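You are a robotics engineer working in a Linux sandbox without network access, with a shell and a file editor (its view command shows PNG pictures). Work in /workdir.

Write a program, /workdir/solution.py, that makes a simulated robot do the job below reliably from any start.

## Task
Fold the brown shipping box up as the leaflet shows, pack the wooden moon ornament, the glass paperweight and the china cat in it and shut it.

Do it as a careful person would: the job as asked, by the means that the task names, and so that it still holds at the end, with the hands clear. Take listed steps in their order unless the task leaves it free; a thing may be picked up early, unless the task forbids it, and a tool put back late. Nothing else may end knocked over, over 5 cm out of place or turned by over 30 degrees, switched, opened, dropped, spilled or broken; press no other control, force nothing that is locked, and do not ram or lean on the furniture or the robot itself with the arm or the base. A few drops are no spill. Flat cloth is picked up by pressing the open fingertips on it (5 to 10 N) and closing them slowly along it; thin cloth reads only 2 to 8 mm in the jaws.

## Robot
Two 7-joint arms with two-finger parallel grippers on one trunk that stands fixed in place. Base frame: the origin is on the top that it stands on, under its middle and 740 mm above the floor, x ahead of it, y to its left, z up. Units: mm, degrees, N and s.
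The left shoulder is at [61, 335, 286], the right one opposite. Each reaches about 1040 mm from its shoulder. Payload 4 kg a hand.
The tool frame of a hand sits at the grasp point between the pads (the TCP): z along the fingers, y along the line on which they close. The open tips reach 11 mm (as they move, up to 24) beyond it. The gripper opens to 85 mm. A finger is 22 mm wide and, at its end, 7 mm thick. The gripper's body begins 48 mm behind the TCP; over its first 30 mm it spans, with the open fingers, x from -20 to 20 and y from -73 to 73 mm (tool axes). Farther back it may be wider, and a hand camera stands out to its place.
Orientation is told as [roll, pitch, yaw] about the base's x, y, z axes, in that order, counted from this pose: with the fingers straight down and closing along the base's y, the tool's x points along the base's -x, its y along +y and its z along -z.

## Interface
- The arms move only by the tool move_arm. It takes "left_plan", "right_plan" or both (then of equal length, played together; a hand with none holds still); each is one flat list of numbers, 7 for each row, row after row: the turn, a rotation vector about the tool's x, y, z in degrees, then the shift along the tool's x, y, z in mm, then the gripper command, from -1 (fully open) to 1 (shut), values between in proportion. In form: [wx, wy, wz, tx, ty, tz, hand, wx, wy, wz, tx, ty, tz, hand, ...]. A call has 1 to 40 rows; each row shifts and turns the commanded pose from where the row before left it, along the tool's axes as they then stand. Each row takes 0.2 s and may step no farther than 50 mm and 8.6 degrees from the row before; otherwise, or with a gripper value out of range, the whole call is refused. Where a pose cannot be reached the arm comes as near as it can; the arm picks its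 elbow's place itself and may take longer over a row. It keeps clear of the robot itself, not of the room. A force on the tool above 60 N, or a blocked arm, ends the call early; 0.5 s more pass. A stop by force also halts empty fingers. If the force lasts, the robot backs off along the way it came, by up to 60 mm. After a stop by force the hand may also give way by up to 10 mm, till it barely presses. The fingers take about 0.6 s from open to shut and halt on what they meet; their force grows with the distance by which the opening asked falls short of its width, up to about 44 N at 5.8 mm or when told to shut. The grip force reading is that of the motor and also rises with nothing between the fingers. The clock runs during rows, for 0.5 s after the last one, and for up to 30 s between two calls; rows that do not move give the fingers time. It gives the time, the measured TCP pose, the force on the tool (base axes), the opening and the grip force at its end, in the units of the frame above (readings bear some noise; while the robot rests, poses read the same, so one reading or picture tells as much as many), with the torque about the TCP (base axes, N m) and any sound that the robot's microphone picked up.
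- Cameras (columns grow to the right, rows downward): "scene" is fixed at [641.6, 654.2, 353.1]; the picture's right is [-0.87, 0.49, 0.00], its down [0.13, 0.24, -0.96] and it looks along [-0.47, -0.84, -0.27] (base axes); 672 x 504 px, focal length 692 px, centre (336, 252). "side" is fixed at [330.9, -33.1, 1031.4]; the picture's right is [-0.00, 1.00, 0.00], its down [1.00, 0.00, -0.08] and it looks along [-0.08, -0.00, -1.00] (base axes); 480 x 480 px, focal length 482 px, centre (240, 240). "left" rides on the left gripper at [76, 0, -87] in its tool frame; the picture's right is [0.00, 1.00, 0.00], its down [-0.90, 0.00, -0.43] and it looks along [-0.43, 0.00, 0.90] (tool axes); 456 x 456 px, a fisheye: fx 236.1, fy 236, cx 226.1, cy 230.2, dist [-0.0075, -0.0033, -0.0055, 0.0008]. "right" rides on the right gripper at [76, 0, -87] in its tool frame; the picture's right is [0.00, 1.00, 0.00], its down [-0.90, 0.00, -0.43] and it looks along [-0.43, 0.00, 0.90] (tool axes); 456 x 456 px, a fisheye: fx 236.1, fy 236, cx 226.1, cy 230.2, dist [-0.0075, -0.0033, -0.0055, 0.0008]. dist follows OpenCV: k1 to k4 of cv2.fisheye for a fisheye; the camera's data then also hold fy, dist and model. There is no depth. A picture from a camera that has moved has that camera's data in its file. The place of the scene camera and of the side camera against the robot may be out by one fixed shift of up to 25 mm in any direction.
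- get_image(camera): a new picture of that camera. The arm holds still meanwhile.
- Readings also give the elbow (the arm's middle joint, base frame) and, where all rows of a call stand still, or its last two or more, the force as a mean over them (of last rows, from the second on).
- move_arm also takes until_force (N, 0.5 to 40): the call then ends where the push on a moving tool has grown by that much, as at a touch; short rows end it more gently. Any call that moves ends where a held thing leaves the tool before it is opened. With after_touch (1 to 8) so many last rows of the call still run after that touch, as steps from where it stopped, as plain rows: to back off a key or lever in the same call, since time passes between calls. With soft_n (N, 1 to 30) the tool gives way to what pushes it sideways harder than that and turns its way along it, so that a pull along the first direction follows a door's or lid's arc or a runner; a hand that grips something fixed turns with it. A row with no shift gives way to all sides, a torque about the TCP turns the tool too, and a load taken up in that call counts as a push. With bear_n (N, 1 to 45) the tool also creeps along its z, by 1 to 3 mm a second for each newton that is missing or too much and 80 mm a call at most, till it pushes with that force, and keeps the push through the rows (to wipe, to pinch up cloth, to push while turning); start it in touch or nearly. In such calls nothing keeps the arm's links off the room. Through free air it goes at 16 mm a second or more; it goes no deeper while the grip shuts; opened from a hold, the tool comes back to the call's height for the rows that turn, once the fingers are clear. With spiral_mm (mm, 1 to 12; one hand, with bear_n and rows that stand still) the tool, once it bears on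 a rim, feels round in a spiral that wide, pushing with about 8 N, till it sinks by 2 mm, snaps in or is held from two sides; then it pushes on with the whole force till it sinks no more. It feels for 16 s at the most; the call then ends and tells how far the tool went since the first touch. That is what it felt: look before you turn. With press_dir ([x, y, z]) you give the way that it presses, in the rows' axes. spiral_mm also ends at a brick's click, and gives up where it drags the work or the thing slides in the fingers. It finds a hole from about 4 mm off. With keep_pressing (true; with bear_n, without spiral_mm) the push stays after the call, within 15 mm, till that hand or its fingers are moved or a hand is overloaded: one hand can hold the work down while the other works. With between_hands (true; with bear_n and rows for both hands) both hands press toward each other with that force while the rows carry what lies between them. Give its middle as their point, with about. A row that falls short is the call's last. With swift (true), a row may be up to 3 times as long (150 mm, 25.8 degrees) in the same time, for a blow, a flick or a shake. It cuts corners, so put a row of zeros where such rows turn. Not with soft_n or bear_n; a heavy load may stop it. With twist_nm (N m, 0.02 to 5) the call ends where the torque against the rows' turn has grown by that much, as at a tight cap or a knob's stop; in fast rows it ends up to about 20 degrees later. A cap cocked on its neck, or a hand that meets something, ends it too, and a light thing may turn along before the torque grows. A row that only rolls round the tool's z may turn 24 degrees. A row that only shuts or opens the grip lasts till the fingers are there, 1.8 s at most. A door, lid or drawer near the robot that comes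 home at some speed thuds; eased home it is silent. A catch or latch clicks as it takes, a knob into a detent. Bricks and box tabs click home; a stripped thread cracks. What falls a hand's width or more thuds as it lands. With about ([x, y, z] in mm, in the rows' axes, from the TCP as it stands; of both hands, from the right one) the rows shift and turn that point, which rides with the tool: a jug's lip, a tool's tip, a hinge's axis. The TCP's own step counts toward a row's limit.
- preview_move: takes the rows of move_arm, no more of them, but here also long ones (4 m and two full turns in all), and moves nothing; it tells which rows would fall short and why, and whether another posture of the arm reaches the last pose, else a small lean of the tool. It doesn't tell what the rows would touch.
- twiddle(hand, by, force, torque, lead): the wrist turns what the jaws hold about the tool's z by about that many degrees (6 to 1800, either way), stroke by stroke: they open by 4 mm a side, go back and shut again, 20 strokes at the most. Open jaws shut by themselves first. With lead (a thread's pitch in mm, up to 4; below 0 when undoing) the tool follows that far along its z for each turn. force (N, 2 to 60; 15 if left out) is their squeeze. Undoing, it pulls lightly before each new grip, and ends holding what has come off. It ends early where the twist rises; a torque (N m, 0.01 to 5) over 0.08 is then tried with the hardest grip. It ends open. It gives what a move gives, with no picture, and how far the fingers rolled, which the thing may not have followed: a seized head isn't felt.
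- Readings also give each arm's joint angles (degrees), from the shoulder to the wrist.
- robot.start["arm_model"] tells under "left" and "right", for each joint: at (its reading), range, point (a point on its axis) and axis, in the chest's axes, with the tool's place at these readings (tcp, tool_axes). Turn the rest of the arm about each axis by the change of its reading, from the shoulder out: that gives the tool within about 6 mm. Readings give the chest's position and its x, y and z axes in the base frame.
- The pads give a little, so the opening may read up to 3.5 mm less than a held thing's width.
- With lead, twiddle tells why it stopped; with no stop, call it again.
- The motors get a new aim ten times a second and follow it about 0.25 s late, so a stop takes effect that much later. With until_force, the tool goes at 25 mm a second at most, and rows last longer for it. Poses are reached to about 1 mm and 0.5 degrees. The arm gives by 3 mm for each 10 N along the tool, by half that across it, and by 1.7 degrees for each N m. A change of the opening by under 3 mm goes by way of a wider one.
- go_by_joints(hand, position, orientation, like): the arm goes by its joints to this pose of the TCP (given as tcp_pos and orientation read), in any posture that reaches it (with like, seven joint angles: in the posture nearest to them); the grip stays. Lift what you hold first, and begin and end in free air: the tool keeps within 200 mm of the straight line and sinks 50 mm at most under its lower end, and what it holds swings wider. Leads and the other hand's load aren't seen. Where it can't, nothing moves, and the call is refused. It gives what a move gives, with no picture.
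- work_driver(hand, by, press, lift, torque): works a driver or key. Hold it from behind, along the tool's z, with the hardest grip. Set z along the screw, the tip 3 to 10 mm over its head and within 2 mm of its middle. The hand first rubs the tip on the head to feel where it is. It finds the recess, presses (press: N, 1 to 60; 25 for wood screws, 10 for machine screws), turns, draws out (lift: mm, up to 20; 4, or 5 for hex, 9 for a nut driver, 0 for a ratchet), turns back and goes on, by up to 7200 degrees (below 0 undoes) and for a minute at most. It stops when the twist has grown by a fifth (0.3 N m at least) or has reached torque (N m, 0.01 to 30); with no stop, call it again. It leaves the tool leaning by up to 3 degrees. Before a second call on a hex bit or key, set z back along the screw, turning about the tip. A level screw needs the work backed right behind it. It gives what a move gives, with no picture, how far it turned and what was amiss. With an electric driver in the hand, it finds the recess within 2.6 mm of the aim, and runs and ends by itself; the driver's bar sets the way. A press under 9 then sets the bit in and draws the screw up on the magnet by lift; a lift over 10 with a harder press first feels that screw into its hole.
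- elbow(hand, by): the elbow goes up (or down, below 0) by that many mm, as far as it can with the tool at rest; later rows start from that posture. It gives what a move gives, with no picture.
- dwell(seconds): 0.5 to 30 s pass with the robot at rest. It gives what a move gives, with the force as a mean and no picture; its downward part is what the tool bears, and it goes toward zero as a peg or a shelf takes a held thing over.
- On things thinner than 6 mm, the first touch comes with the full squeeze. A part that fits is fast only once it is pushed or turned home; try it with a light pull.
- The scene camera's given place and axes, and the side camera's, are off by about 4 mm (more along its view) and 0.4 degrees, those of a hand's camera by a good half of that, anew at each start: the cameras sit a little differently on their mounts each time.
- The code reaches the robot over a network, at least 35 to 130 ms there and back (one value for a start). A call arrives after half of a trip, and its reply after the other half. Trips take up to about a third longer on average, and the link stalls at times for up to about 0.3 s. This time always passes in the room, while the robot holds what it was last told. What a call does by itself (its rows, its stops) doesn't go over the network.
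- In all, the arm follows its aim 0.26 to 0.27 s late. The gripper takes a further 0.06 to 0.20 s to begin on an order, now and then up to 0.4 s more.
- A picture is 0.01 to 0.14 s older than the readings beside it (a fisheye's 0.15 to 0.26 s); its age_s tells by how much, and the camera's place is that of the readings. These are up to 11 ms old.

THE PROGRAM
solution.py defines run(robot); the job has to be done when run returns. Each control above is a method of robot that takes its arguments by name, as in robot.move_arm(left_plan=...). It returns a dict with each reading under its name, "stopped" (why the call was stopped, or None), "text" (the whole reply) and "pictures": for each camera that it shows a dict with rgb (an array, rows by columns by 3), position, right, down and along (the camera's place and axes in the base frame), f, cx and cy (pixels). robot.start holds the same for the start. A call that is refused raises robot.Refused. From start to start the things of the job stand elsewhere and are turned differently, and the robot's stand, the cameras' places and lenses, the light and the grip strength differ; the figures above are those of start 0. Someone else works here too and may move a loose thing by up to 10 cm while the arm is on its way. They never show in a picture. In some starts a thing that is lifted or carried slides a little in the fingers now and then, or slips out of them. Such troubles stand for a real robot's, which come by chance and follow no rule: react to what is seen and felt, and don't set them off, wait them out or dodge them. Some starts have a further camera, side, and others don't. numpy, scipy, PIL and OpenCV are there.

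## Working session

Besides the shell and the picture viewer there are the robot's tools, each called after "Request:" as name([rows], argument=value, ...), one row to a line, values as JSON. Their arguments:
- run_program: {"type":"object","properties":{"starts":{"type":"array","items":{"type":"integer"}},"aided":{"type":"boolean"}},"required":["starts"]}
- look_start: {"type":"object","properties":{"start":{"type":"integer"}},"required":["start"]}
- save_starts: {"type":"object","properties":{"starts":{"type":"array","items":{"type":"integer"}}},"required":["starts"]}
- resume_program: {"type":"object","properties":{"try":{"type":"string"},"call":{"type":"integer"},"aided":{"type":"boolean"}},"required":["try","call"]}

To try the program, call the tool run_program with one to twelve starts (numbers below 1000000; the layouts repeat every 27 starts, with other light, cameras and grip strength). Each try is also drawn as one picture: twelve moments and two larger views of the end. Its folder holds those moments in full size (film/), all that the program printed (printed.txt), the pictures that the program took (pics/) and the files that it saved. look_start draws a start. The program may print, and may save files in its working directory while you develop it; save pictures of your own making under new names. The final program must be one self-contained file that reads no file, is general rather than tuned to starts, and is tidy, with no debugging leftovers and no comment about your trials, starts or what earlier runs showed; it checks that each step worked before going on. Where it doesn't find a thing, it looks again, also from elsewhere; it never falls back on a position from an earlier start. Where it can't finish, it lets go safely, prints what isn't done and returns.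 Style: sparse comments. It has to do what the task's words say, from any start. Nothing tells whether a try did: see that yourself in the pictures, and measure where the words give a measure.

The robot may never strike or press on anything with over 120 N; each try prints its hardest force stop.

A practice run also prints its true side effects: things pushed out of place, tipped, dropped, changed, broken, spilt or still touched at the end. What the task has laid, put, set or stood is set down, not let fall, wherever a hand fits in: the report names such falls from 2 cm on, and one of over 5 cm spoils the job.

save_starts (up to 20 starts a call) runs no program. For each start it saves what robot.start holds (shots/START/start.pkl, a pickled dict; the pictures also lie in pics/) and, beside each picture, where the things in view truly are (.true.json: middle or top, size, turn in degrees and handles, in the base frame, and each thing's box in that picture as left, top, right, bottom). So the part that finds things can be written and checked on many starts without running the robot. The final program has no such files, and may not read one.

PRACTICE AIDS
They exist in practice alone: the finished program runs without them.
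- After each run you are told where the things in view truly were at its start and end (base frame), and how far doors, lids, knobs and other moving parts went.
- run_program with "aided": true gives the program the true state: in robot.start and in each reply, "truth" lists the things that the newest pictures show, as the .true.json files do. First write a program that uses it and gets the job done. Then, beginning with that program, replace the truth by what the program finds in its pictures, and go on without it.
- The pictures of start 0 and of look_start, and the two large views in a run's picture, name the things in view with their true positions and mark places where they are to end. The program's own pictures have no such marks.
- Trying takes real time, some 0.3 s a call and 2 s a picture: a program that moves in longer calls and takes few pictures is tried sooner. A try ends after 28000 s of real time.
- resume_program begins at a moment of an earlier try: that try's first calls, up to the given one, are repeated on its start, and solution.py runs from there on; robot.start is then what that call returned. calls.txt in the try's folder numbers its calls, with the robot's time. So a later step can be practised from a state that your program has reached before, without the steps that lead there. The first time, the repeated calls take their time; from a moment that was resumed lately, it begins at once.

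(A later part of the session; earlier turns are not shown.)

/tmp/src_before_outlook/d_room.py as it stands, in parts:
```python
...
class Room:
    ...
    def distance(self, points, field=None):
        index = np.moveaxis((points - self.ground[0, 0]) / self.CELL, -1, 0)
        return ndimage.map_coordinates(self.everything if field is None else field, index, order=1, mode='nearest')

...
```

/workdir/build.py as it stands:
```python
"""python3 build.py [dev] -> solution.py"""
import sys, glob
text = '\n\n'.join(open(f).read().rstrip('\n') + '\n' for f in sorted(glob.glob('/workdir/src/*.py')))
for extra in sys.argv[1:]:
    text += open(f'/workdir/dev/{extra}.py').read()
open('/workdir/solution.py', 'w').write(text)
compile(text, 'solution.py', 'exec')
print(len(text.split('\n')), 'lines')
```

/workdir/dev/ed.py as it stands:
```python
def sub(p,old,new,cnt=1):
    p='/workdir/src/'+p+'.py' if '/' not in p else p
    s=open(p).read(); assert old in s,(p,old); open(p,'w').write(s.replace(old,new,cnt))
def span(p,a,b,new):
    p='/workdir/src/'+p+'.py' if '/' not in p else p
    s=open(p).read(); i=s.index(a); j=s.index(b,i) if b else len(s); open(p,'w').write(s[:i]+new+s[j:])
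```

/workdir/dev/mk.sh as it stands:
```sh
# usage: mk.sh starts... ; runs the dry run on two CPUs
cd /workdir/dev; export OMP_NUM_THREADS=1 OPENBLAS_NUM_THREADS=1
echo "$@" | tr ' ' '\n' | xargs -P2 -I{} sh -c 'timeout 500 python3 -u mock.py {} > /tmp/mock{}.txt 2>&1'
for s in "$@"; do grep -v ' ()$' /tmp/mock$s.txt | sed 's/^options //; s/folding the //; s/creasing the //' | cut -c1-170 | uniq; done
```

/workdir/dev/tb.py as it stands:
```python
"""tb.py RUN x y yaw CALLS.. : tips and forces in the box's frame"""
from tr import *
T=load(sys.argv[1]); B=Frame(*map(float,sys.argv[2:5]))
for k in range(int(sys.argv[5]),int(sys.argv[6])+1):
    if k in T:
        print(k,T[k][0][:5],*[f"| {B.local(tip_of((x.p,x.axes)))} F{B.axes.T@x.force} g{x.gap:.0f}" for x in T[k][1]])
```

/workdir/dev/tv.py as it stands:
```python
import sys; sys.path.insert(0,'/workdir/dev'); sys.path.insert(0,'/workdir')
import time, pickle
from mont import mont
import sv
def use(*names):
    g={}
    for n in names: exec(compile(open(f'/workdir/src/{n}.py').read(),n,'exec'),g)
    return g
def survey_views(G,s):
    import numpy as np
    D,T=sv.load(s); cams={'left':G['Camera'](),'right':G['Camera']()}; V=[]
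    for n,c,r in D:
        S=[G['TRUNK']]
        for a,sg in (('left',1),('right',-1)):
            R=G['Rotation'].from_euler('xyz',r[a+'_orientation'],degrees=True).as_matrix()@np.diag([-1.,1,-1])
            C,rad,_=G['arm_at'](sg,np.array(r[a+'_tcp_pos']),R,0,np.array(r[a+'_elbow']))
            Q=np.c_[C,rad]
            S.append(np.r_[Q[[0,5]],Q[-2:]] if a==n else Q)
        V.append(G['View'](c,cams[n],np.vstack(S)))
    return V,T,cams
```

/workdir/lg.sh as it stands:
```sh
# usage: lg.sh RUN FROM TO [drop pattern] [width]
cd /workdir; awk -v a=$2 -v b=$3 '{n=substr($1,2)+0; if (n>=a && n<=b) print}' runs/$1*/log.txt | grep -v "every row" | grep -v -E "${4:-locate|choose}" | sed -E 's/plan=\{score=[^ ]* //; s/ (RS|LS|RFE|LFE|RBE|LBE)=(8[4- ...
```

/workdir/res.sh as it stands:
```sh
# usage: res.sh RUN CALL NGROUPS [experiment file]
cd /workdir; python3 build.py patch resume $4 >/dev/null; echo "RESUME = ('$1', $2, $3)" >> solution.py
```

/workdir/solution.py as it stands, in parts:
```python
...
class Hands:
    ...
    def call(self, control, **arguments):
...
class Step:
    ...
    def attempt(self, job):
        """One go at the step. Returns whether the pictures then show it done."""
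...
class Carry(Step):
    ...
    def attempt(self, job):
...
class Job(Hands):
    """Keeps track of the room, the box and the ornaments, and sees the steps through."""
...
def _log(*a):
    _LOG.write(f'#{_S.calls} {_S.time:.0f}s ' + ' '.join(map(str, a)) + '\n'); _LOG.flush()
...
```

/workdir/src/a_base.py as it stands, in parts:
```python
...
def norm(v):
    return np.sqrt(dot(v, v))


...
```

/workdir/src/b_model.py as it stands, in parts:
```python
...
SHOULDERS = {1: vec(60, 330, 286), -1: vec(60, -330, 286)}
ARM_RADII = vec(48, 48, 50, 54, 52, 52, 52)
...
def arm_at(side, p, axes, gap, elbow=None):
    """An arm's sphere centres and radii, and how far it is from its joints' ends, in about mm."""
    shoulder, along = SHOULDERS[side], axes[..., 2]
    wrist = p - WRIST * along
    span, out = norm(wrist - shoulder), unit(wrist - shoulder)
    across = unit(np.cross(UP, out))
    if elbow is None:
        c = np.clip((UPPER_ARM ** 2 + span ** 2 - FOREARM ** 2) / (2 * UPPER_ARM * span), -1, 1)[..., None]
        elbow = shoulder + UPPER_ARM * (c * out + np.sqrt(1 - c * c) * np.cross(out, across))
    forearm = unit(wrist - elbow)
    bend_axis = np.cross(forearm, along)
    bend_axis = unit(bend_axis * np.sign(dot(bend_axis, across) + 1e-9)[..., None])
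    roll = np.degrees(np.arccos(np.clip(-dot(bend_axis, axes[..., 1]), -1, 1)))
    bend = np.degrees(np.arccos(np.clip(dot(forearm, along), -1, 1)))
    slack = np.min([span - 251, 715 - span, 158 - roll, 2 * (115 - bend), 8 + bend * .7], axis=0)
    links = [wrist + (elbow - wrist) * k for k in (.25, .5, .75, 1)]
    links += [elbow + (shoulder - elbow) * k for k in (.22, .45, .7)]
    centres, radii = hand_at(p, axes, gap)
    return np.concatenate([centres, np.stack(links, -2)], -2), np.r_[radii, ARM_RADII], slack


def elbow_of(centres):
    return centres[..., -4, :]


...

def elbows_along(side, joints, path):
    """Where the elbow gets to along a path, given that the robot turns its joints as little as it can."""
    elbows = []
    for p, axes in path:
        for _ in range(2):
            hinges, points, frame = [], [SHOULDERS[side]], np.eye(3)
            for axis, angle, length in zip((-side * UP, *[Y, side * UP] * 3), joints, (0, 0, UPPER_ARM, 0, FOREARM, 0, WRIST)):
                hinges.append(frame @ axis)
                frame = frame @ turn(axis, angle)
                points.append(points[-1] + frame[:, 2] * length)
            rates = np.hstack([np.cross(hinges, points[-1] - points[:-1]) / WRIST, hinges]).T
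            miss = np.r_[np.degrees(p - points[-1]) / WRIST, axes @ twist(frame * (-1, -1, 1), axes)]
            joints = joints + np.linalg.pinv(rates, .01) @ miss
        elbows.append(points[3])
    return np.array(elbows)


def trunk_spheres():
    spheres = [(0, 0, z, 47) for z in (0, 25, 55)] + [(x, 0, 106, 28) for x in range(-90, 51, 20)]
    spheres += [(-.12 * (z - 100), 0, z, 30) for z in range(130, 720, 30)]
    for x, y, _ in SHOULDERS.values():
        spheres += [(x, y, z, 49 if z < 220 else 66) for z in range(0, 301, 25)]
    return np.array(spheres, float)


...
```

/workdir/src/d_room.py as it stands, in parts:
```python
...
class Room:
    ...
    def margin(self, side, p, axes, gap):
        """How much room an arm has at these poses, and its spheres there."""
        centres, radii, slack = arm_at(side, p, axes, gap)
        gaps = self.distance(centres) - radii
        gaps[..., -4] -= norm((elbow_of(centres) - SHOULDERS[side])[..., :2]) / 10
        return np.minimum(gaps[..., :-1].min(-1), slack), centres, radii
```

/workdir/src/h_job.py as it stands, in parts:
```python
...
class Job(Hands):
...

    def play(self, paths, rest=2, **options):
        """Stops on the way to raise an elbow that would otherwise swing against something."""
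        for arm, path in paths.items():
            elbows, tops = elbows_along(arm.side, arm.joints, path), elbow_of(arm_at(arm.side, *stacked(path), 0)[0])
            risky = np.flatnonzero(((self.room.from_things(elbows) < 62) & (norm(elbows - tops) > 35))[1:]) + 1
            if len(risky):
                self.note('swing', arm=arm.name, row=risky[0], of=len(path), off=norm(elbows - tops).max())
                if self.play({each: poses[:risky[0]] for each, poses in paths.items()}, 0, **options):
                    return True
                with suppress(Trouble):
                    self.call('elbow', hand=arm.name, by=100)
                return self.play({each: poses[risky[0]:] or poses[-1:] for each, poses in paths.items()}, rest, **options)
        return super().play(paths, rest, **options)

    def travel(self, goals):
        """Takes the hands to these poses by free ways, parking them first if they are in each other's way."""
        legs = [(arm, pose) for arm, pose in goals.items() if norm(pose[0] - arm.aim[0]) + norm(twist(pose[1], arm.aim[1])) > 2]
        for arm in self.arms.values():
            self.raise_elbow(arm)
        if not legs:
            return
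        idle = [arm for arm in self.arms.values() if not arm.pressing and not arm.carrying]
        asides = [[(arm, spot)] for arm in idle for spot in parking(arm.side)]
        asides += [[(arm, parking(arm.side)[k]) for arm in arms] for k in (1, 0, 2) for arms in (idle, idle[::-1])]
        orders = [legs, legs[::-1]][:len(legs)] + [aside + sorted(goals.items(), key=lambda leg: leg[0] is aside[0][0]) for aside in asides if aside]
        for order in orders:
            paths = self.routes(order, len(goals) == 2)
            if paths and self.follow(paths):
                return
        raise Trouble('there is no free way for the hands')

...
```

```bash
cd /workdir; grep -H "blocked" runs/07[0-7]*/log.txt | grep STOP | cut -c1-200; echo; grep -h "PRINT" runs/07[5-7]*/log.txt | grep -v "folded, packed" | sed -E 's/^#[0-9]+ [0-9]+s PRINT //; s/[0-9]+(\.[0-9]+)?/N/g' | cut -c1-120 | sort | uniq -c | sort -rn
```

```text
runs/070_start59/log.txt:#330 629s STOP stopped in row 29 (left hand): the arm was blocked (upper arm on something outside); the commanded pose is now the measured one
runs/070_start59/log.txt:#336 643s STOP stopped in row 9 (left hand): the arm was blocked (upper arm on something outside); the commanded pose is now the measured one
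runs/070_start73/log.txt:#559 1034s STOP stopped in row 16 (left hand): the arm was blocked (upper arm on something outside); the commanded pose is now the measured one
runs/073_start73/log.txt:#476 743s STOP stopped in row 13 (left hand): the arm was blocked (upper arm on something outside); the commanded pose is now the measured one
runs/076_start64/log.txt:#395 677s STOP stopped in row 3 (left hand): the arm was blocked (upper arm on something outside); the commanded pose is now the measured one
runs/076_start64/log.txt:#396 678s STOP stopped in row 2 (left hand): the arm was blocked; the commanded pose is now the measured one
runs/076_start64/log.txt:#397 679s STOP stopped in row 2 (left hand): the arm was blocked (upper arm on something outside); the commanded pose is now the measured one
runs/076_start64/log.txt:#403 690s STOP stopped in row 3 (left hand): the arm was blocked (upper arm on something outside); the commanded pose is now the measured one
runs/076_start64/log.txt:#404 692s STOP stopped in row 2 (left hand): the arm was blocked (upper arm on something outside); the commanded pose is now the measured one
runs/076_start64/log.txt:#405 692s STOP stopped in row 2 (left hand): the arm was blocked (upper arm on something outside); the commanded pose is now the measured one
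runs/076_start64/log.txt:#435 738s STOP stopped in row 3 (left hand): the arm was blocked (upper arm on something outside); the commanded pose is now the measured one
runs/076_start64/log.txt:#436 739s STOP stopped in row 2 (left hand): the arm was blocked (upper arm on something outside); the commanded pose is now the measured one
runs/076_start64/log.txt:#437 740s STOP stopped in row 2 (left hand): the arm was blocked (upper arm on something outside); the commanded pose is now the measured one
runs/077_start93/log.txt:#531 820s STOP stopped in row 11 (left hand): the arm was blocked (upper arm on something outside); the commanded pose is now the measured one
runs/077_start93/log.txt:#554 845s STOP stopped in row 4 (left hand): the arm was blocked; the commanded pose is now the measured one

      7 While locking the front: the inner wall would not come to the front.
      7 Looking again, as a finger came down on the wall.
      5 While tucking the wings in: the fingers missed the wings.
      4 While packing the wooden moon ornament: the fingers missed it.
      4 While packing the wooden moon ornament: it was moved.
      3 While tucking the wings in: a pose was out of reach.
      3 While packing the glass paperweight: it was moved.
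      3 While folding the right side up: stopped in row N (right hand): the force on the tool passed its limit at N N (the readi
      3 Looking again, as the box was moved.
      2 While raising the front: stopped in row N (left hand): the arm was blocked (upper arm on something outside); the command
      2 While packing the china cat: it was moved.
      2 While locking the front: stopped in row N (left hand): the force on the tool passed its limit at N N (the readings are f
      1 While setting the wooden moon ornament aside: it was moved.
      1 While setting the glass paperweight aside: stopped in row N (left hand): the held thing left the tool; the commanded pos
      1 While setting the china cat aside: stopped in row N (left hand): the held thing left the tool; the commanded pose is now
      1 While packing the wooden moon ornament: stopped in row N (right hand): the force on the tool passed its limit at N N (th
      1 While packing the wooden moon ornament: stopped in row N (left hand): the held thing left the tool; the commanded pose i
      1 While packing the glass paperweight: the box is not where it was.
      1 While locking the front: the inner wall jammed.
      1 While lifting the lid: stopped in row N (left hand): the arm was blocked (upper arm on something outside); the commanded
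      1 While folding the right front ear in: a pose was out of reach.
      1 While creasing the lid: the box has shifted.
      1 Stopped, as repeated tries failed. Not done: tucking the wings in, shutting the lid.
      1 Stopped, as repeated tries failed. Not done: packing the wooden moon ornament, packing the glass paperweight, packing th
      1 Looking again, as there is no room for it.
      1 Looking again, as there is no free way for the hands.
      1 Looking again, as the box is not where it was.
      1 Looking again, as stopped in row N (left hand): the arm was blocked; the commanded pose is now the measured one.
      1 Looking again, as stopped in row N (left hand): the arm was blocked (upper arm on something outside); the commanded pose
      1 Looking again, as it was not where it was last seen.
```

```bash
cd /workdir/dev; cat ed.py; cat > e.py <<'EOF'
from ed import *
sub('b_model', '''    """An arm's sphere centres and radii, and how far it is from its joints' ends, in about mm."""''',
 '''    """An arm's sphere centres and radii, how far it is from its joints' ends (in about mm), and its elbow's sway.

    The elbow picks its own place, and sways widely while the wrist is nearly straight.
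    """''')
sub('b_model', "np.r_[radii, ARM_RADII], slack", "np.r_[radii, ARM_RADII], slack, across * np.clip(140 - 4 * bend, 0, 100)[..., None]")
span('b_model', 'def elbows_along', 'def trunk_spheres', '')
span('d_room', "        centres, radii, slack = arm_at(side, p, axes, gap)", "        return np.minimum(gaps[..., :-1]", '''        centres, radii, slack, sway = arm_at(side, p, axes, gap)
        gaps, elbow = self.distance(centres) - radii, elbow_of(centres)
        swayed = self.from_things(np.stack([elbow + sway, elbow - sway], -2)).min(-1) - radii[-4]
        gaps[..., -4] = np.minimum(gaps[..., -4], swayed) - norm((elbow - SHOULDERS[side])[..., :2]) / 10
''')
span('h_job', '    def play(self, paths', '    def travel', '')
EOF
cp -r ../src /tmp/src_before_sway; python3 e.py; grep -n "def trunk_spheres" -B4 ../src/b_model.py; grep -n "def travel" -B6 ../src/h_job.py; tail -9 ../src/d_room.py
```

```text
def sub(p,old,new,cnt=1):
    p='/workdir/src/'+p+'.py' if '/' not in p else p
    s=open(p).read(); assert old in s,(p,old); open(p,'w').write(s.replace(old,new,cnt))
def span(p,a,b,new):
    p='/workdir/src/'+p+'.py' if '/' not in p else p
    s=open(p).read(); i=s.index(a); j=s.index(b,i) if b else len(s); open(p,'w').write(s[:i]+new+s[j:])
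153-    return vec(-side * heading, angle(UP, upper, across), 0, angle(upper, fore, across),
154-               side * angle(across, hinge, fore), angle(fore, along, hinge), side * angle(hinge, -pose[1][:, 1], along))
155-
156-
157:def trunk_spheres():
50-        self.room, self.ornaments, self.views = Room(), ornaments(), []
51-        self.box = self.former = self.outlook = None
52-
53-    def note(self, *a, **k):
54-        pass
55-
56:    def travel(self, goals):
        return np.minimum(self.front - x, x - self.rear)

    def margin(self, side, p, axes, gap):
        """How much room an arm has at these poses, and its spheres there."""
        centres, radii, slack, sway = arm_at(side, p, axes, gap)
        gaps, elbow = self.distance(centres) - radii, elbow_of(centres)
        swayed = self.from_things(np.stack([elbow + sway, elbow - sway], -2)).min(-1) - radii[-4]
        gaps[..., -4] = np.minimum(gaps[..., -4], swayed) - norm((elbow - SHOULDERS[side])[..., :2]) / 10
        return np.minimum(gaps[..., :-1].min(-1), slack), centres, radii
```

```bash
cd /workdir; (bash dev/mk.sh 93 64 59 73 83 75 > /tmp/mk1.txt 2>&1 &) ; grep -n "locking the front" runs/077_start87/log.txt | cut -c1-220
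```

```text
111:#338 584s options step=locking the front least=0.75 now=0.75 best=() 
112:#338 584s plan step=locking the front plan={score=15.2 margin=20.0 side=1 work={x=0 yaw=180 tilt=-12} help={spot=(0,58) yaw=0 lean=(14,14)}} 
129:#366 631s PRINT While locking the front: the inner wall would not come to the front.
133:#371 636s FAILED locking the front [266 285 170.7 RS=72 LS=91 RFE=89 LFE=93 RBE=87 LBE=90 FW=48 WT=59 IW=44] TRUE [263 285 171.0 RS=73 LS=91 RFE=85 LFE=88 RBE=86 LBE=86 FW=51 WT=57 IW=34]
136:#371 636s options step=locking the front least=0.75 now=0.75 best=() 
137:#371 636s plan step=locking the front plan={score=15.0 margin=20.0 side=1 work={x=15 yaw=180 tilt=-12} help={spot=(0,58) yaw=0 lean=(14,14)}} 
152:#397 691s PRINT While locking the front: the inner wall would not come to the front.
156:#402 695s FAILED locking the front [266 287 170.7 RS=73 LS=89 RFE=90 LFE=94 RBE=86 LBE=90 FW=49 WT=58 IW=43] TRUE [264 288 171.0 RS=73 LS=90 RFE=85 LFE=88 RBE=86 LBE=86 FW=52 WT=56 IW=33]
159:#402 695s options step=locking the front least=0.75 now=0.75 best=() 
160:#402 695s plan step=locking the front plan={score=12.0 margin=20.0 side=1 work={x=0 yaw=180 tilt=-12} help={spot=(0,58) yaw=0 lean=(14,14)}} 
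175:#426 748s PRINT While locking the front: the inner wall would not come to the front.
179:#431 752s FAILED locking the front [269 290 170.7 RS=71 LS=91 RFE=91 LFE=94 RBE=87 LBE=90 FW=49 WT=55 IW=38] TRUE [265 291 171.0 RS=73 LS=90 RFE=85 LFE=87 RBE=86 LBE=86 FW=52 WT=56 IW=33]
182:#431 752s options step=locking the front least=0.75 now=0.75 best=() 
183:#431 752s plan step=locking the front plan={score=11.0 margin=20.0 side=1 work={x=15 yaw=180 tilt=-12} help={spot=(0,58) yaw=0 lean=(14,14)}} 
198:#456 801s PRINT While locking the front: the inner wall would not come to the front.
202:#461 806s FAILED locking the front [268 294 170.8 RS=73 LS=89 RFE=91 LFE=94 RBE=87 LBE=90 FW=49 WT=57 IW=42] TRUE [266 294 171.0 RS=73 LS=90 RFE=84 LFE=87 RBE=86 LBE=86 FW=52 WT=57 IW=36]
205:#461 806s options step=locking the front least=0.75 now=0.75 best=() 
206:#461 806s plan step=locking the front plan={score=9.9 margin=14.9 side=1 work={x=-15 yaw=180 tilt=-12} help={spot=(0,58) yaw=0 lean=(14,14)}} 
225:#496 860s DONE locking the front [268 301 171.0 RS=90 LS=95 RFE=90 LFE=94 RBE=85 LBE=90 FW=89 WT=89 IW=90] TRUE [266 298 171.0 RS=89 LS=90 RFE=90 LFE=90 RBE=86 LBE=86 FW=89 WT=90 IW=89]
```

```bash
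cd /workdir; bash lg.sh 077_start87 300 371 "choose" 230 | sed 's/TRUE \[/T[/' ; echo; bash lg.sh 077_start87 461 496 "choose|locate" 200| sed 's/TRUE \[/T[/'; grep -n "DONE folding" runs/077_start87/log.txt | sed 's/.*DONE folding the//' | cut -c1-200
```

```text
#310 535s locate box=[262 283 170.5 RS=75 FW=46 WT=2 IW=1] share=0.97 T[262 280 170.0 RS=72 FW=49 WT=1 IW=1]
#310 535s locate box=[262 283 170.5 RS=76 FW=48 WT=1 IW=1] share=0.97 T[262 280 170.0 RS=72 FW=49 WT=1 IW=1]
#310 535s DONE raising the front [262 283 170.5 RS=76 FW=48 WT=1 IW=1] T[262 280 170.0 RS=72 FW=49 WT=1 IW=1]
#310 535s options step=rolling the front over least=0.75 now=0.75 best=() 
#310 535s plan step=rolling the front over margin=12.5 side=1 work={x=-15 yaw=-90 tilt=-12} help={spot=(0,58) yaw=0 lean=(14,14)}} 
#318 551s locate box=[263 281 170.3 RS=74 FW=48 WT=1 IW=1] share=0.94 T[262 280 170.0 RS=72 FW=49 WT=1 IW=1]
#324 557s locate box=[265 282 170.8 RS=73 FW=49 WT=1 IW=1] share=0.84 T[263 281 170.0 RS=72 FW=49 WT=1 IW=1]
#325 560s roll at=(-186,8) force=(-0,0,-0) T[263 282 170.0 RS=72 FW=49 WT=1 IW=1]
#326 564s roll at=(-126,8) force=(0,-1,0) T[263 283 170.0 RS=72 FW=71 WT=2 IW=2]
#327 568s roll at=(-30,68) force=(-0,-2,3) T[263 283 170.0 RS=77 RFE=108 LFE=108 FW=91 WT=54 IW=12]
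#328 571s roll at=(-36,50) force=(-0,2,4) T[263 283 170.0 RFE=103 FW=80 WT=83 IW=13]
#329 572s roll at=(-35,42) force=(-1,2,4) T[263 284 170.0 RFE=102 FW=80 WT=93 IW=12]
#330 574s roll at=(-35,35) force=(0,-1,13) T[263 284 170.0 RFE=102 FW=81 WT=90 IW=20]
#331 575s roll at=(-36,28) force=(1,4,23) T[264 284 170.0 RFE=102 FW=83 WT=73 IW=44]
#333 580s roll at=(-30,55) force=(-0,-0,0) T[264 284 170.0 RS=73 FW=52 WT=49 IW=25]
#338 584s locate box=[265 284 170.3 RS=73 FW=49 WT=53 IW=24] share=0.81 T[263 283 170.0 RS=73 FW=51 WT=49 IW=24]
#338 584s locate box=[264 284 170.3 RS=74 FW=50 WT=53 IW=24] share=0.79 T[263 283 170.0 RS=73 FW=51 WT=49 IW=24]
#338 584s DONE rolling the front over [264 284 170.3 RS=74 FW=50 WT=53 IW=24] T[263 283 170.0 RS=73 FW=51 WT=49 IW=24]
#338 584s options step=locking the front least=0.75 now=0.75 best=() 
#338 584s plan step=locking the front margin=20.0 side=1 work={x=0 yaw=180 tilt=-12} help={spot=(0,58) yaw=0 lean=(14,14)}} 
#344 598s locate box=[265 284 170.2 RS=73 FW=52 WT=52 IW=23] share=0.79 T[263 283 170.0 RS=73 FW=51 WT=49 IW=24]
#350 604s locate box=[267 284 170.2 RS=72 FW=51 WT=52 IW=24] share=0.73 T[264 284 170.0 RS=73 FW=51 WT=49 IW=24]
#351 608s roll at=(-86,34) force=(-0,-2,-1) gap=42.5 T[264 285 170.0 RS=74 RFE=106 FW=90 WT=43 IW=23]
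#353 612s roll at=(-62,50) force=(0,-1,2) gap=44.0 T[264 286 170.0 RS=76 RFE=106 FW=90 WT=46 IW=23]
#354 614s roll at=(-38,47) force=(0,-7,2) gap=44.9 T[264 286 170.0 RS=78 RFE=109 LFE=103 FW=91 WT=51 IW=24]
#355 616s roll at=(-39,35) force=(1,-4,7) gap=45.9 T[264 286 170.0 RFE=111 LFE=97 FW=91 WT=62 IW=30]
#356 617s roll at=(-43,18) force=(1,0,6) gap=45.8 T[264 286 170.0 FW=88 WT=90 IW=38]
#357 618s STOP stopped in row 3 (left hand): the held thing left the tool; the commanded pose is now the measured one
#358 620s STOP stopped in row 1 (left hand): the held thing left the tool; the commanded pose is now the measured one
#358 620s roll at=(-49,5) force=(-0,3,4) gap=48.1 T[265 289 171.0 FW=88 WT=97 IW=50]
#359 621s roll at=(-53,4) force=(2,12,11) gap=46.0 T[265 290 171.0 FW=89 WT=98 IW=60]
#360 623s roll at=(-57,4) force=(2,12,12) gap=46.0 T[265 290 171.0 FW=89 WT=98 IW=60]
#361 624s roll at=(-68,6) force=(1,14,10) gap=45.7 T[265 291 171.0 FW=89 WT=97 IW=61]
#362 625s roll at=(-68,6) force=(1,12,9) gap=45.7 T[265 292 171.0 FW=89 WT=97 IW=61]
#363 627s roll at=(-68,11) force=(-0,9,1) gap=44.5 T[265 292 171.0 FW=89 WT=97 IW=61]
#365 630s STOP stopped in row 3 (left hand): the held thing left the tool; the commanded pose is now the measured one
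#366 631s PRINT While locking the front: the inner wall would not come to the front.
#371 636s locate box=[266 285 170.8 RS=72 FW=49 WT=61 IW=31] share=0.89 T[263 285 171.0 RS=73 FW=51 WT=57 IW=34]
#371 636s locate box=[266 285 170.7 RS=72 FW=48 WT=59 IW=44] share=0.88 T[263 285 171.0 RS=73 FW=51 WT=57 IW=34]
#371 636s FAILED locking the front [266 285 170.7 RS=72 FW=48 WT=59 IW=44] T[263 285 171.0 RS=73 FW=51 WT=57 IW=34]
#371 636s locate box=[266 285 170.7 RS=72 FW=48 WT=58 IW=43] share=0.87 T[263 285 171.0 RS=73 FW=51 WT=57 IW=34]
#371 636s options step=locking the front least=0.75 now=0.75 best=() 
#371 636s plan step=locking the front margin=20.0 side=1 work={x=15 yaw=180 tilt=-12} help={spot=(0,58) yaw=0 lean=(14,14)}} 

#461 806s FAILED locking the front [268 294 170.8 RS=73 LFE=94 FW=49 WT=57 IW=42] T[266 294 171.0 RS=73 FW=52 WT=57 IW=36]
#461 806s options step=locking the front least=0.75 now=0.75 best=() 
#461 806s plan step=locking the front margin=14.9 side=1 work={x=-15 yaw=180 tilt=-12} help={spot=(0,58) yaw=0 lean=(14,14)}} 
#472 828s roll at=(-86,34) force=(-0,-3,-1) gap=42.6 T[267 296 171.0 RS=75 RFE=114 FW=89 WT=47 IW=32]
#474 832s roll at=(-62,50) force=(0,-2,2) gap=43.4 T[267 296 171.0 RS=76 RFE=111 FW=90 WT=48 IW=31]
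#475 834s roll at=(-38,47) force=(0,-4,2) gap=44.3 T[267 296 171.0 RS=78 RFE=113 FW=91 WT=50 IW=31]
#476 835s roll at=(-39,35) force=(1,-2,7) gap=45.6 T[267 297 171.0 RFE=116 FW=90 WT=58 IW=37]
#477 836s STOP stopped in row 5 (left hand): the held thing left the tool; the commanded pose is now the measured one
#478 837s roll at=(-43,18) force=(-0,0,4) gap=44.4 T[267 297 171.0 FW=87 WT=87 IW=54]
#479 839s roll at=(-49,5) force=(-0,2,1) gap=42.4 T[267 297 171.0 FW=88 WT=91 IW=59]
#480 840s roll at=(-53,4) force=(-0,3,0) gap=36.8 T[267 298 171.0 FW=88 WT=92 IW=62]
#481 841s roll at=(-57,4) force=(1,3,-0) gap=28.5 T[267 299 171.0 FW=89 WT=93 IW=66]
#482 843s roll at=(-68,6) force=(1,-6,3) gap=9.3 T[267 299 171.0 FW=90 WT=71 IW=109]
#483 844s roll at=(-68,6) force=(1,-8,3) gap=9.3 T[267 299 171.0 FW=90 WT=72 IW=109]
#487 850s move_arm heard: click, click
#491 855s rim z=47.7 force=(-3,-6,25) clicks=2 T[267 299 171.0 FW=89 WT=90 IW=89]
#496 860s DONE locking the front [268 301 171.0 LS=95 LFE=94 FW=89 WT=89 IW=90] T[266 298 171.0 FW=89 WT=90 IW=89]
#496 860s options step=right wing least=0.75 now=0.75 best=() 
#496 860s plan step=right wing margin=20.0 side=-1 work={along=0 yaw=0 tilt=0} help={spot=(-45,207) yaw=180 lean=(-0,-20)}} 
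 left side up [247 386 187.2 LS=93 LFE=-32 LBE=-31] TRUE [247 385 -173.0 LS=91 LFE=-32 LBE=-32]
 right side up [286 444 150.5 RS=76 LS=90 RFE=-29 LFE=-33 RBE=-30 LBE=-31] TRUE [288 442 151.0 RS=72 LS=90 RFE=-7 LFE=-32 RBE=-7 LBE=-32]
 right front ear in [292 445 149.8 RS=75 LS=94 RFE=90 LFE=-33 RBE=-28 LBE=-30] TRUE [291 443 150.0 RS=72 LS=90 RFE=85 LFE=-32 RBE=-7 LBE=-32]
 left front ear in [288 448 151.1 RS=76 LS=92 RFE=90 LFE=90 RBE=-23 LBE=-30] TRUE [287 446 151.0 RS=72 LS=91 RFE=85 LFE=86 RBE=-7 LBE=-32]
 left back ear in [286 448 150.6 RS=73 LS=92 RFE=89 LFE=90 RBE=-23 LBE=90] TRUE [286 447 151.0 RS=72 LS=92 RFE=85 LFE=86 RBE=-7 LBE=87]
 right back ear in [262 280 170.5 RS=74 LS=90 RFE=87 LFE=92 RBE=90 LBE=90] TRUE [262 278 171.0 RS=73 LS=90 RFE=84 LFE=86 RBE=86 LBE=86]
```

```bash
cd /workdir; cat dev/lk.py | head -30; ls runs/077_start87/*.pkl | xargs -n1 basename | tr '\n' ' '
```

```text
"""python3 lk.py RUN call call ... : looks with the true (green) and believed (red) box"""
from tv import *
import numpy as np, cv2, glob
G=use('a_base','b_model','c_sight','d_room'); globals().update(G)
B='brown shipping box'
LONG={'side+':'right side','side-':'left side','front ear+':'right front ear','front ear-':'left front ear','back ear+':'right back ear','back ear-':'left back ear','front':'front wall','rim':'wall top','inner':'inner wall','back':'back wall','lid':'lid','flap':'lid flap','wing+':'right lid wing','wing-':'left lid wing'}
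def true_box(T):
    if B not in T: return None
    return Box(*T[B]['centre'][:2],T[B]['yaw'],{k:T.get(B+' '+n,{}).get('now',0) for k,n in LONG.items()})
def load(run,call):
    D=pickle.load(open(glob.glob(f'/workdir/runs/{run}*/look{int(call):03d}.pkl')[0],'rb')); V=[]
    for pic,name,mount,table,clear in D['pics']:
        pic=dict(pic,rgb=cv2.imdecode(pic['rgb'],1)); c=Camera(); c.mount,c.table,c.card=mount,table[:2],[*table,.125][2]
        v=View(pic,c,np.array([[0,0,-9000,1.]])); v.clear=np.unpackbits(clear)[:v.clear.size].reshape(v.clear.shape)>0; v.name=name; V.append(v)
    return V,true_box(D['truth']),D['box'] and Box(*D['box'][0],D['box'][1]),D
def draw(v,boxes=(),k=2):
    im=cv2.resize(v.lens['rgb'][...,::-1],None,fx=k,fy=k,interpolation=cv2.INTER_CUBIC).copy()
    for b,c in boxes:
        if b:
            for o in b.outlines().values():
                for p in v.project(o): cv2.circle(im,tuple(int(x) for x in (p+.5)*k),1,c,-1)
    return im
if __name__=='__main__':
    ims=[];L=[]
    for c in sys.argv[2:]:
        plain=c.endswith('p'); c=c.rstrip('p'); V,t,b,D=load(sys.argv[1],c)
        for v in V: ims.append(draw(v,[] if plain else [(t,(0,255,0)),(b,(0,0,255))])); L.append(f'{c} {v.name}')
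    mont(ims,'/workdir/m1.png',min(len(ims),4) if len(ims)!=6 else 3,600 if len(ims) in(3,6) else 470 if len(ims)>2 else 900,L)
look009.pkl look013.pkl look017.pkl look021.pkl look026.pkl look034.pkl look043.pkl look051.pkl look057.pkl look071.pkl look075.pkl look081.pkl look096.pkl look103.pkl look112.pkl look124.pkl look130.pkl look141.pkl look145.pkl look151.pkl look164.pkl look169.pkl look175.pkl look188.pkl look194.pkl look200.pkl look213.pkl look221.pkl look230.pkl look235.pkl look244.pkl look248.pkl look257.pkl look264.pkl look270.pkl look283.pkl look287.pkl look293.pkl look310.pkl look318.pkl look324.pkl look338.pkl look344.pkl look350.pkl look371.pkl look376.pkl look382.pkl look402.pkl look406.pkl look412.pkl look431.pkl look435.pkl look441.pkl look461.pkl look465.pkl look471.pkl look496.pkl look502.pkl look508.pkl look521.pkl look526.pkl look532.pkl look545.pkl look553.pkl look559.pkl look572.pkl look578.pkl look584.pkl look595.pkl look602.pkl look608.pkl look615.pkl look622.pkl look624.pkl look634.pkl look640.pkl look646.pkl look648.pkl look660.pkl look666.pkl look676.pkl look685.pkl look692.pkl look694.pkl look703.pkl look709.pkl look715.pkl look721.pkl look728.pkl look735.pkl look744.pkl look752.pkl look768.pkl look774.pkl look791.pkl look798.pkl look815.pkl room.pkl state043.pkl state071.pkl state112.pkl state141.pkl state164.pkl state188.pkl state257.pkl state283.pkl state310.pkl state338.pkl state371.pkl state402.pkl state431.pkl state461.pkl state496.pkl state521.pkl state545.pkl state572.pkl state595.pkl state615.pkl state640.pkl state685.pkl state709.pkl state744.pkl state768.pkl state791.pkl 
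```

```bash
cd /workdir/dev; python3 tb.py 077_start87 265 290 171 349 366; python3 tb.py 077_start87 267 298 171 471 484; cat /tmp/mk1.txt
```

```text
351 move_ | [ -5. -99.  33.] F[-1. -3. -0.] g42 | [-0. 62.  5.] F[ 1.  9. 27.] g0
352 dwell | [  -5. -100.   33.] F[-0. -3.  0.] g42 | [-0. 61.  5.] F[ 1.  8. 26.] g0
353 move_ | [ -5. -75.  50.] F[-0. -2.  2.] g44 | [-0. 61.  5.] F[ 2.  9. 29.] g0
354 move_ | [ -4. -53.  47.] F[-0. -7.  1.] g45 | [-0. 61.  5.] F[ 2.  8. 27.] g0
355 move_ | [ -4. -53.  41.] F[ 1. -5.  6.] g46 | [-0. 61.  5.] F[-0.  7. 26.] g0
356 move_ | [ -4. -56.  24.] F[2. 0. 5.] g46 | [-0. 61.  5.] F[ 0.  7. 27.] g0
357 move_ | [ -4. -57.  19.] F[ 1. -1.  2.] g46 | [-0. 60.  5.] F[ 0.  6. 26.] g0
358 move_ | [ -2. -60.  11.] F[-0.  3.  4.] g48 | [-1. 57.  5.] F[-0.  2. 24.] g0
359 move_ | [ -2. -62.  10.] F[ 2. 12. 12.] g46 | [-1. 57.  5.] F[-1.  2. 27.] g0
360 move_ | [ -2. -62.  10.] F[ 2. 11. 11.] g46 | [-1. 57.  5.] F[-1.  1. 27.] g0
361 move_ | [ -2. -63.  10.] F[ 2. 13. 10.] g46 | [-1. 55.  5.] F[-0.  1. 28.] g0
362 move_ | [ -2. -64.  10.] F[ 2. 12.  9.] g46 | [-1. 55.  5.] F[-1. -0. 28.] g0
363 move_ | [ -2. -65.  13.] F[-0.  8.  2.] g44 | [-1. 54.  5.] F[-0.  0. 27.] g0
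364 move_ | [ -2. -63.  14.] F[-1.  2.  5.] g46 | [-1. 54.  5.] F[ 0. -0. 27.] g0
365 move_ | [ -6. -69.  49.] F[-1. -1.  6.] g43 | [-1. 55.  5.] F[-0. -1. 28.] g0
366 move_ | [ -2. -65.  54.] F[-0. -1.  1.] g42 | [-1. 55.  5.] F[ 1. -1. 27.] g0
472 move_ | [ -15. -105.   31.] F[-1. -3. -1.] g43 | [-2. 61.  5.] F[ 1.  8. 28.] g0
473 dwell | [ -15. -105.   31.] F[-0. -3. -1.] g43 | [-2. 60.  5.] F[-0.  9. 27.] g0
474 move_ | [-15. -80.  47.] F[ 0. -0.  2.] g43 | [-2. 60.  5.] F[-0.  7. 27.] g0
475 move_ | [-15. -56.  47.] F[ 1. -4.  3.] g44 | [-3. 60.  5.] F[ 1.  9. 26.] g0
476 move_ | [-14. -57.  40.] F[0. 0. 7.] g46 | [-2. 60.  5.] F[ 1.  7. 27.] g0
477 move_ | [-16. -59.  28.] F[-1. -0.  2.] g45 | [-2. 60.  5.] F[ 0.  8. 27.] g0
478 move_ | [-17. -61.  22.] F[-0.  0.  4.] g44 | [-2. 60.  5.] F[ 0.  7. 27.] g0
479 move_ | [-17. -68.   7.] F[-1.  2.  1.] g42 | [-2. 59.  5.] F[ 1.  7. 26.] g0
480 move_ | [-16. -68.   6.] F[1. 2. 1.] g37 | [-2. 58.  5.] F[-0.  5. 27.] g0
481 move_ | [-16. -68.   5.] F[ 1.  3. -0.] g28 | [-2. 58.  5.] F[-0.  5. 27.] g0
482 move_ | [-17. -74.   8.] F[ 1. -8.  3.] g9 | [-2. 58.  5.] F[-0.  7. 30.] g0
483 move_ | [-17. -74.   8.] F[ 0. -8.  5.] g9 | [-2. 58.  5.] F[ 0.  6. 28.] g0
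484 move_ | [-17. -74.   8.] F[-0.  0.  0.] g22 | [-2. 58.  5.] F[ 0.  6. 29.] g0
```

```bash
cd /workdir; cat dev/resume.py; cat dev/x_elbow.py | head -20; cat /tmp/mk1.txt; sed -n 355,362p runs/077_start87/calls.txt | cut -c1-200
```

```text
# ---- resuming (development only) ----
import glob as _glob
def _restore(robot, name, call):
    folder = _glob.glob(f'/workdir/runs/{name}*')[0]
    state = _pickle.load(open(f'{folder}/state{call:03d}.pkl', 'rb')); saved = _pickle.load(open(f'{folder}/room.pkl', 'rb'))
    _pickle.dump(saved, open('room.pkl', 'wb'))
    _take(robot.start); _S.calls = call
    job = Job(robot); job.box = Box(*state['box'][0], state['box'][1]); job.clicks = state['clicks']
    job.room.things, job.room.front, job.room.rear = saved['things'].astype(np.float32) * 2 - saved['off'], saved['front'], saved['rear']
    for s, a in job.arms.items():
        a.camera.mount, t = state['cams'][s]; a.camera.table, a.camera.card = t[:2], [*t, .125][2]; a.aim, a.opening, a.pressing = state['arms'][s]
    for o, (place, packed) in zip(job.ornaments, state['things']): o.place, o.packed_at = place and Frame(*place), packed or None
    job.update_room()
    groups = all_steps(job.ornaments)
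    while not any(s.name == state['step'] for s in groups[0]): groups.pop(0)
    groups[0] = [s for s in groups[0] if s.name == state['step'] or not all(job.box.angles[n] > .6 * v for n, v in s.result.items() if v > 0)]
    return job, groups
def run(robot):
    job, groups = _restore(robot, *RESUME[:2])
    try:
        if 'experiment' in globals(): experiment(job, groups)
        else: job.work_through(groups[:RESUME[2]])
    except Trouble as t: print('TROUBLE', t)
    except Exception: _log('CRASH', _tb.format_exc()); raise
    _log('END', _true(), 'cpu', round(_time.process_time()))

def run(robot):
    job = Job(robot); arm = job.arms[1]; arm.opening = 0
    def show(tag): 
        print(tag, 'off', (arm.elbow - elbow_of(arm_at(1, *arm.pose, 0)[0])).round(), 'q', arm.joints.round(), 'lag', arm.lag.round(1), twist(arm.pose[1], arm.aim[1]).round(1), _S.time)
    job.travel({job.arms[-1]: parking(-1)[1]})
    for k in (1, .55, .35):
        Hands.play(job, {arm: between(arm.aim, [(vec(190, 20, 90), down(-42, (12, 12)))])}); job.raise_elbow(arm)
        Hands.play(job, {arm: between(arm.aim, [(vec(170, 35, 40), down(-42, (5, 6)))])}); show('start')
        path = between(arm.aim, [(vec(170, 35, 40) + k * vec(34, 36, 100), down(-42, (5 + 21 * k, 6 + 24 * k)))], spin=4)
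        print('predicted', (elbows_along(1, arm.joints, path)[-1] - elbow_of(arm_at(1, *path[-1], 0)[0])).round())
        Hands.play(job, {arm: path}); show('swung')
        try: job.call('elbow', hand='left', by=100)
        except Trouble as t: print(t)
        show('raised')
355 615.6 s move_arm
356 617.4 s move_arm
357 618.5 s move_arm
358 619.6 s move_arm
359 621.4 s move_arm
360 622.6 s move_arm
361 623.9 s move_arm
362 625.1 s move_arm
```

```bash
cd /workdir; cat > dev/x_lock.py <<'EOF'

_n0 = Job.note
def _n1(self, tag, **k):
    _n0(self, tag, **k)
    if tag == 'roll' and k['at'][1] < 20:
        r = self.call('dwell', seconds=.5); _log('   grip', r['left_gripper_force'], r['left_finger_gap'], r['left_ft_torque'], r['left_orientation'])
        if k['at'] in ((-49, 5), (-57, 4.5)):
            for c in ('left', 'right', 'scene'): self.call('get_image', camera=c)
Job.note = _n1
def experiment(job, groups):
    groups[0][0].attempt(job)
EOF
bash res.sh 077_start87 338 1 x_lock; tail -3 solution.py
```

```text
def experiment(job, groups):
    groups[0][0].attempt(job)
RESUME = ('077_start87', 338, 1)
```

Request:
resume_program(try="077_start87", call=338, aided=true)

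```text
start 87: the program ran to its end; ended at 636 s after 44 calls; force stops 1, the hardest at 87 N; side effects: none; picture: runs/081_start87/film.png
truly, at the start (base frame, mm): brown shipping box middle [251.0, 250.0, 2.0], turned -177.0 degrees; wooden moon ornament middle [255.0, -220.0, 14.0], turned -137.0 degrees; brown shipping box inside top [251.0, 248.0, 3.0], turned -177.0 degrees; glass paperweight middle [101.0, -130.0, 16.0], turned -104.0 degrees; china cat middle [-6.0, -211.0, 14.0], turned 166.0 degrees; leaflet middle [503.0, 151.0, 133.0], turned -94.0 degrees; brown shipping box left side middle [372.0, 256.0, 2.0], turned to 0.0 degrees (shut 90.0, open 0.0); brown shipping box left back ear middle [377.0, 158.0, 2.0], turned to 0.0 degrees (shut 90.0, open 0.0); brown shipping box left front ear middle [366.0, 358.0, 2.0], turned to -0.0 degrees (shut 90.0, open 0.0); brown shipping box back wall middle [256.0, 151.0, 2.0], turned to -0.0 degrees (shut 90.0, open 0.0); brown shipping box left lid wing middle [373.0, 60.0, 2.0], turned to 0.0 degrees (shut 90.0, open 0.0); brown shipping box lid flap middle [266.0, -33.0, 2.0], turned to 0.0 degrees (shut 90.0, open 0.0); brown shipping box front wall middle [245.0, 349.0, 2.0], turned to -0.0 degrees (shut 90.0, open 0.0); brown shipping box lid middle [261.0, 57.0, 2.0], turned to 0.0 degrees (shut 90.0, open 0.0); brown shipping box wall top middle [244.0, 375.0, 2.0], turned to -0.0 degrees (shut 90.0, open 0.0); brown shipping box inner wall middle [242.0, 400.0, 2.0], turned to 0.0 degrees (shut 90.0, open 0.0)
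truly, at the end (base frame, mm): brown shipping box middle [262.0, 278.0, 2.0], turned 171.0 degrees; wooden moon ornament middle [255.0, -220.0, 14.0], turned -137.0 degrees; brown shipping box inside top [262.0, 276.0, 3.0], turned 171.0 degrees; glass paperweight middle [101.0, -130.0, 16.0], turned -104.0 degrees; china cat middle [-6.0, -211.0, 14.0], turned 166.0 degrees; brown shipping box right back ear middle [172.0, 219.0, 29.0], turned to 90.1 degrees (shut 90.0, open 0.0); brown shipping box left back ear middle [323.0, 193.0, 24.0], turned to 87.8 degrees (shut 90.0, open 0.0); brown shipping box back wall middle [246.0, 180.0, 2.0], turned to 0.1 degrees (shut 90.0, open 0.0); brown shipping box front wall middle [278.0, 376.0, 2.0], turned to 0.3 degrees (shut 90.0, open 0.0); brown shipping box wall top middle [282.0, 402.0, 2.0], turned to -0.1 degrees (shut 90.0, open 0.0); brown shipping box left front ear middle [389.0, 357.0, 24.0], turned to -28.9 degrees (shut 90.0, open 0.0); brown shipping box inner wall middle [286.0, 427.0, 2.0], turned to 0.2 degrees (shut 90.0, open 0.0); brown shipping box left side middle [360.0, 262.0, 24.0], turned to 89.7 degrees (shut 90.0, open 0.0); brown shipping box right side middle [160.0, 295.0, 24.0], turned to 78.3 degrees (shut 90.0, open 0.0); brown shipping box right front ear middle [168.0, 395.0, 22.0], turned to -16.2 degrees (shut 90.0, open 0.0); brown shipping box lid middle [231.0, 87.0, 2.0], turned to -0.1 degrees (shut 90.0, open 0.0)
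truly, parts that move: brown shipping box left side turns from 90 (shut) to 0 (open) degrees: 0 at the start, 0 to 153.9 on the way, 89.7 at the end; brown shipping box left back ear turns from 90 (shut) to 0 (open) degrees: 0 at the start, -56.4 to 153.5 on the way, 87.8 at the end; brown shipping box left front ear turns from 90 (shut) to 0 (open) degrees: -0 at the start, -56.5 to 0.2 on the way, -28.9 at the end; brown shipping box back wall turns from 90 (shut) to 0 (open) degrees: -0 at the start, -2 to 0.5 on the way, 0.1 at the end; brown shipping box left lid wing turns from 90 (shut) to 0 (open) degrees: 0 at the start, 0 to 0.3 on the way, 0.3 at the end; brown shipping box lid flap turns from 90 (shut) to 0 (open) degrees: 0 at the start, 0 to 0.4 on the way, 0.3 at the end; brown shipping box front wall turns from 90 (shut) to 0 (open) degrees: -0 at the start, -0.2 to 0.7 on the way, 0.3 at the end; brown shipping box lid turns from 90 (shut) to 0 (open) degrees: 0 at the start, -0.5 to 1.5 on the way, -0.1 at the end
While locking the front: the hand felt nothing where it should have.
```

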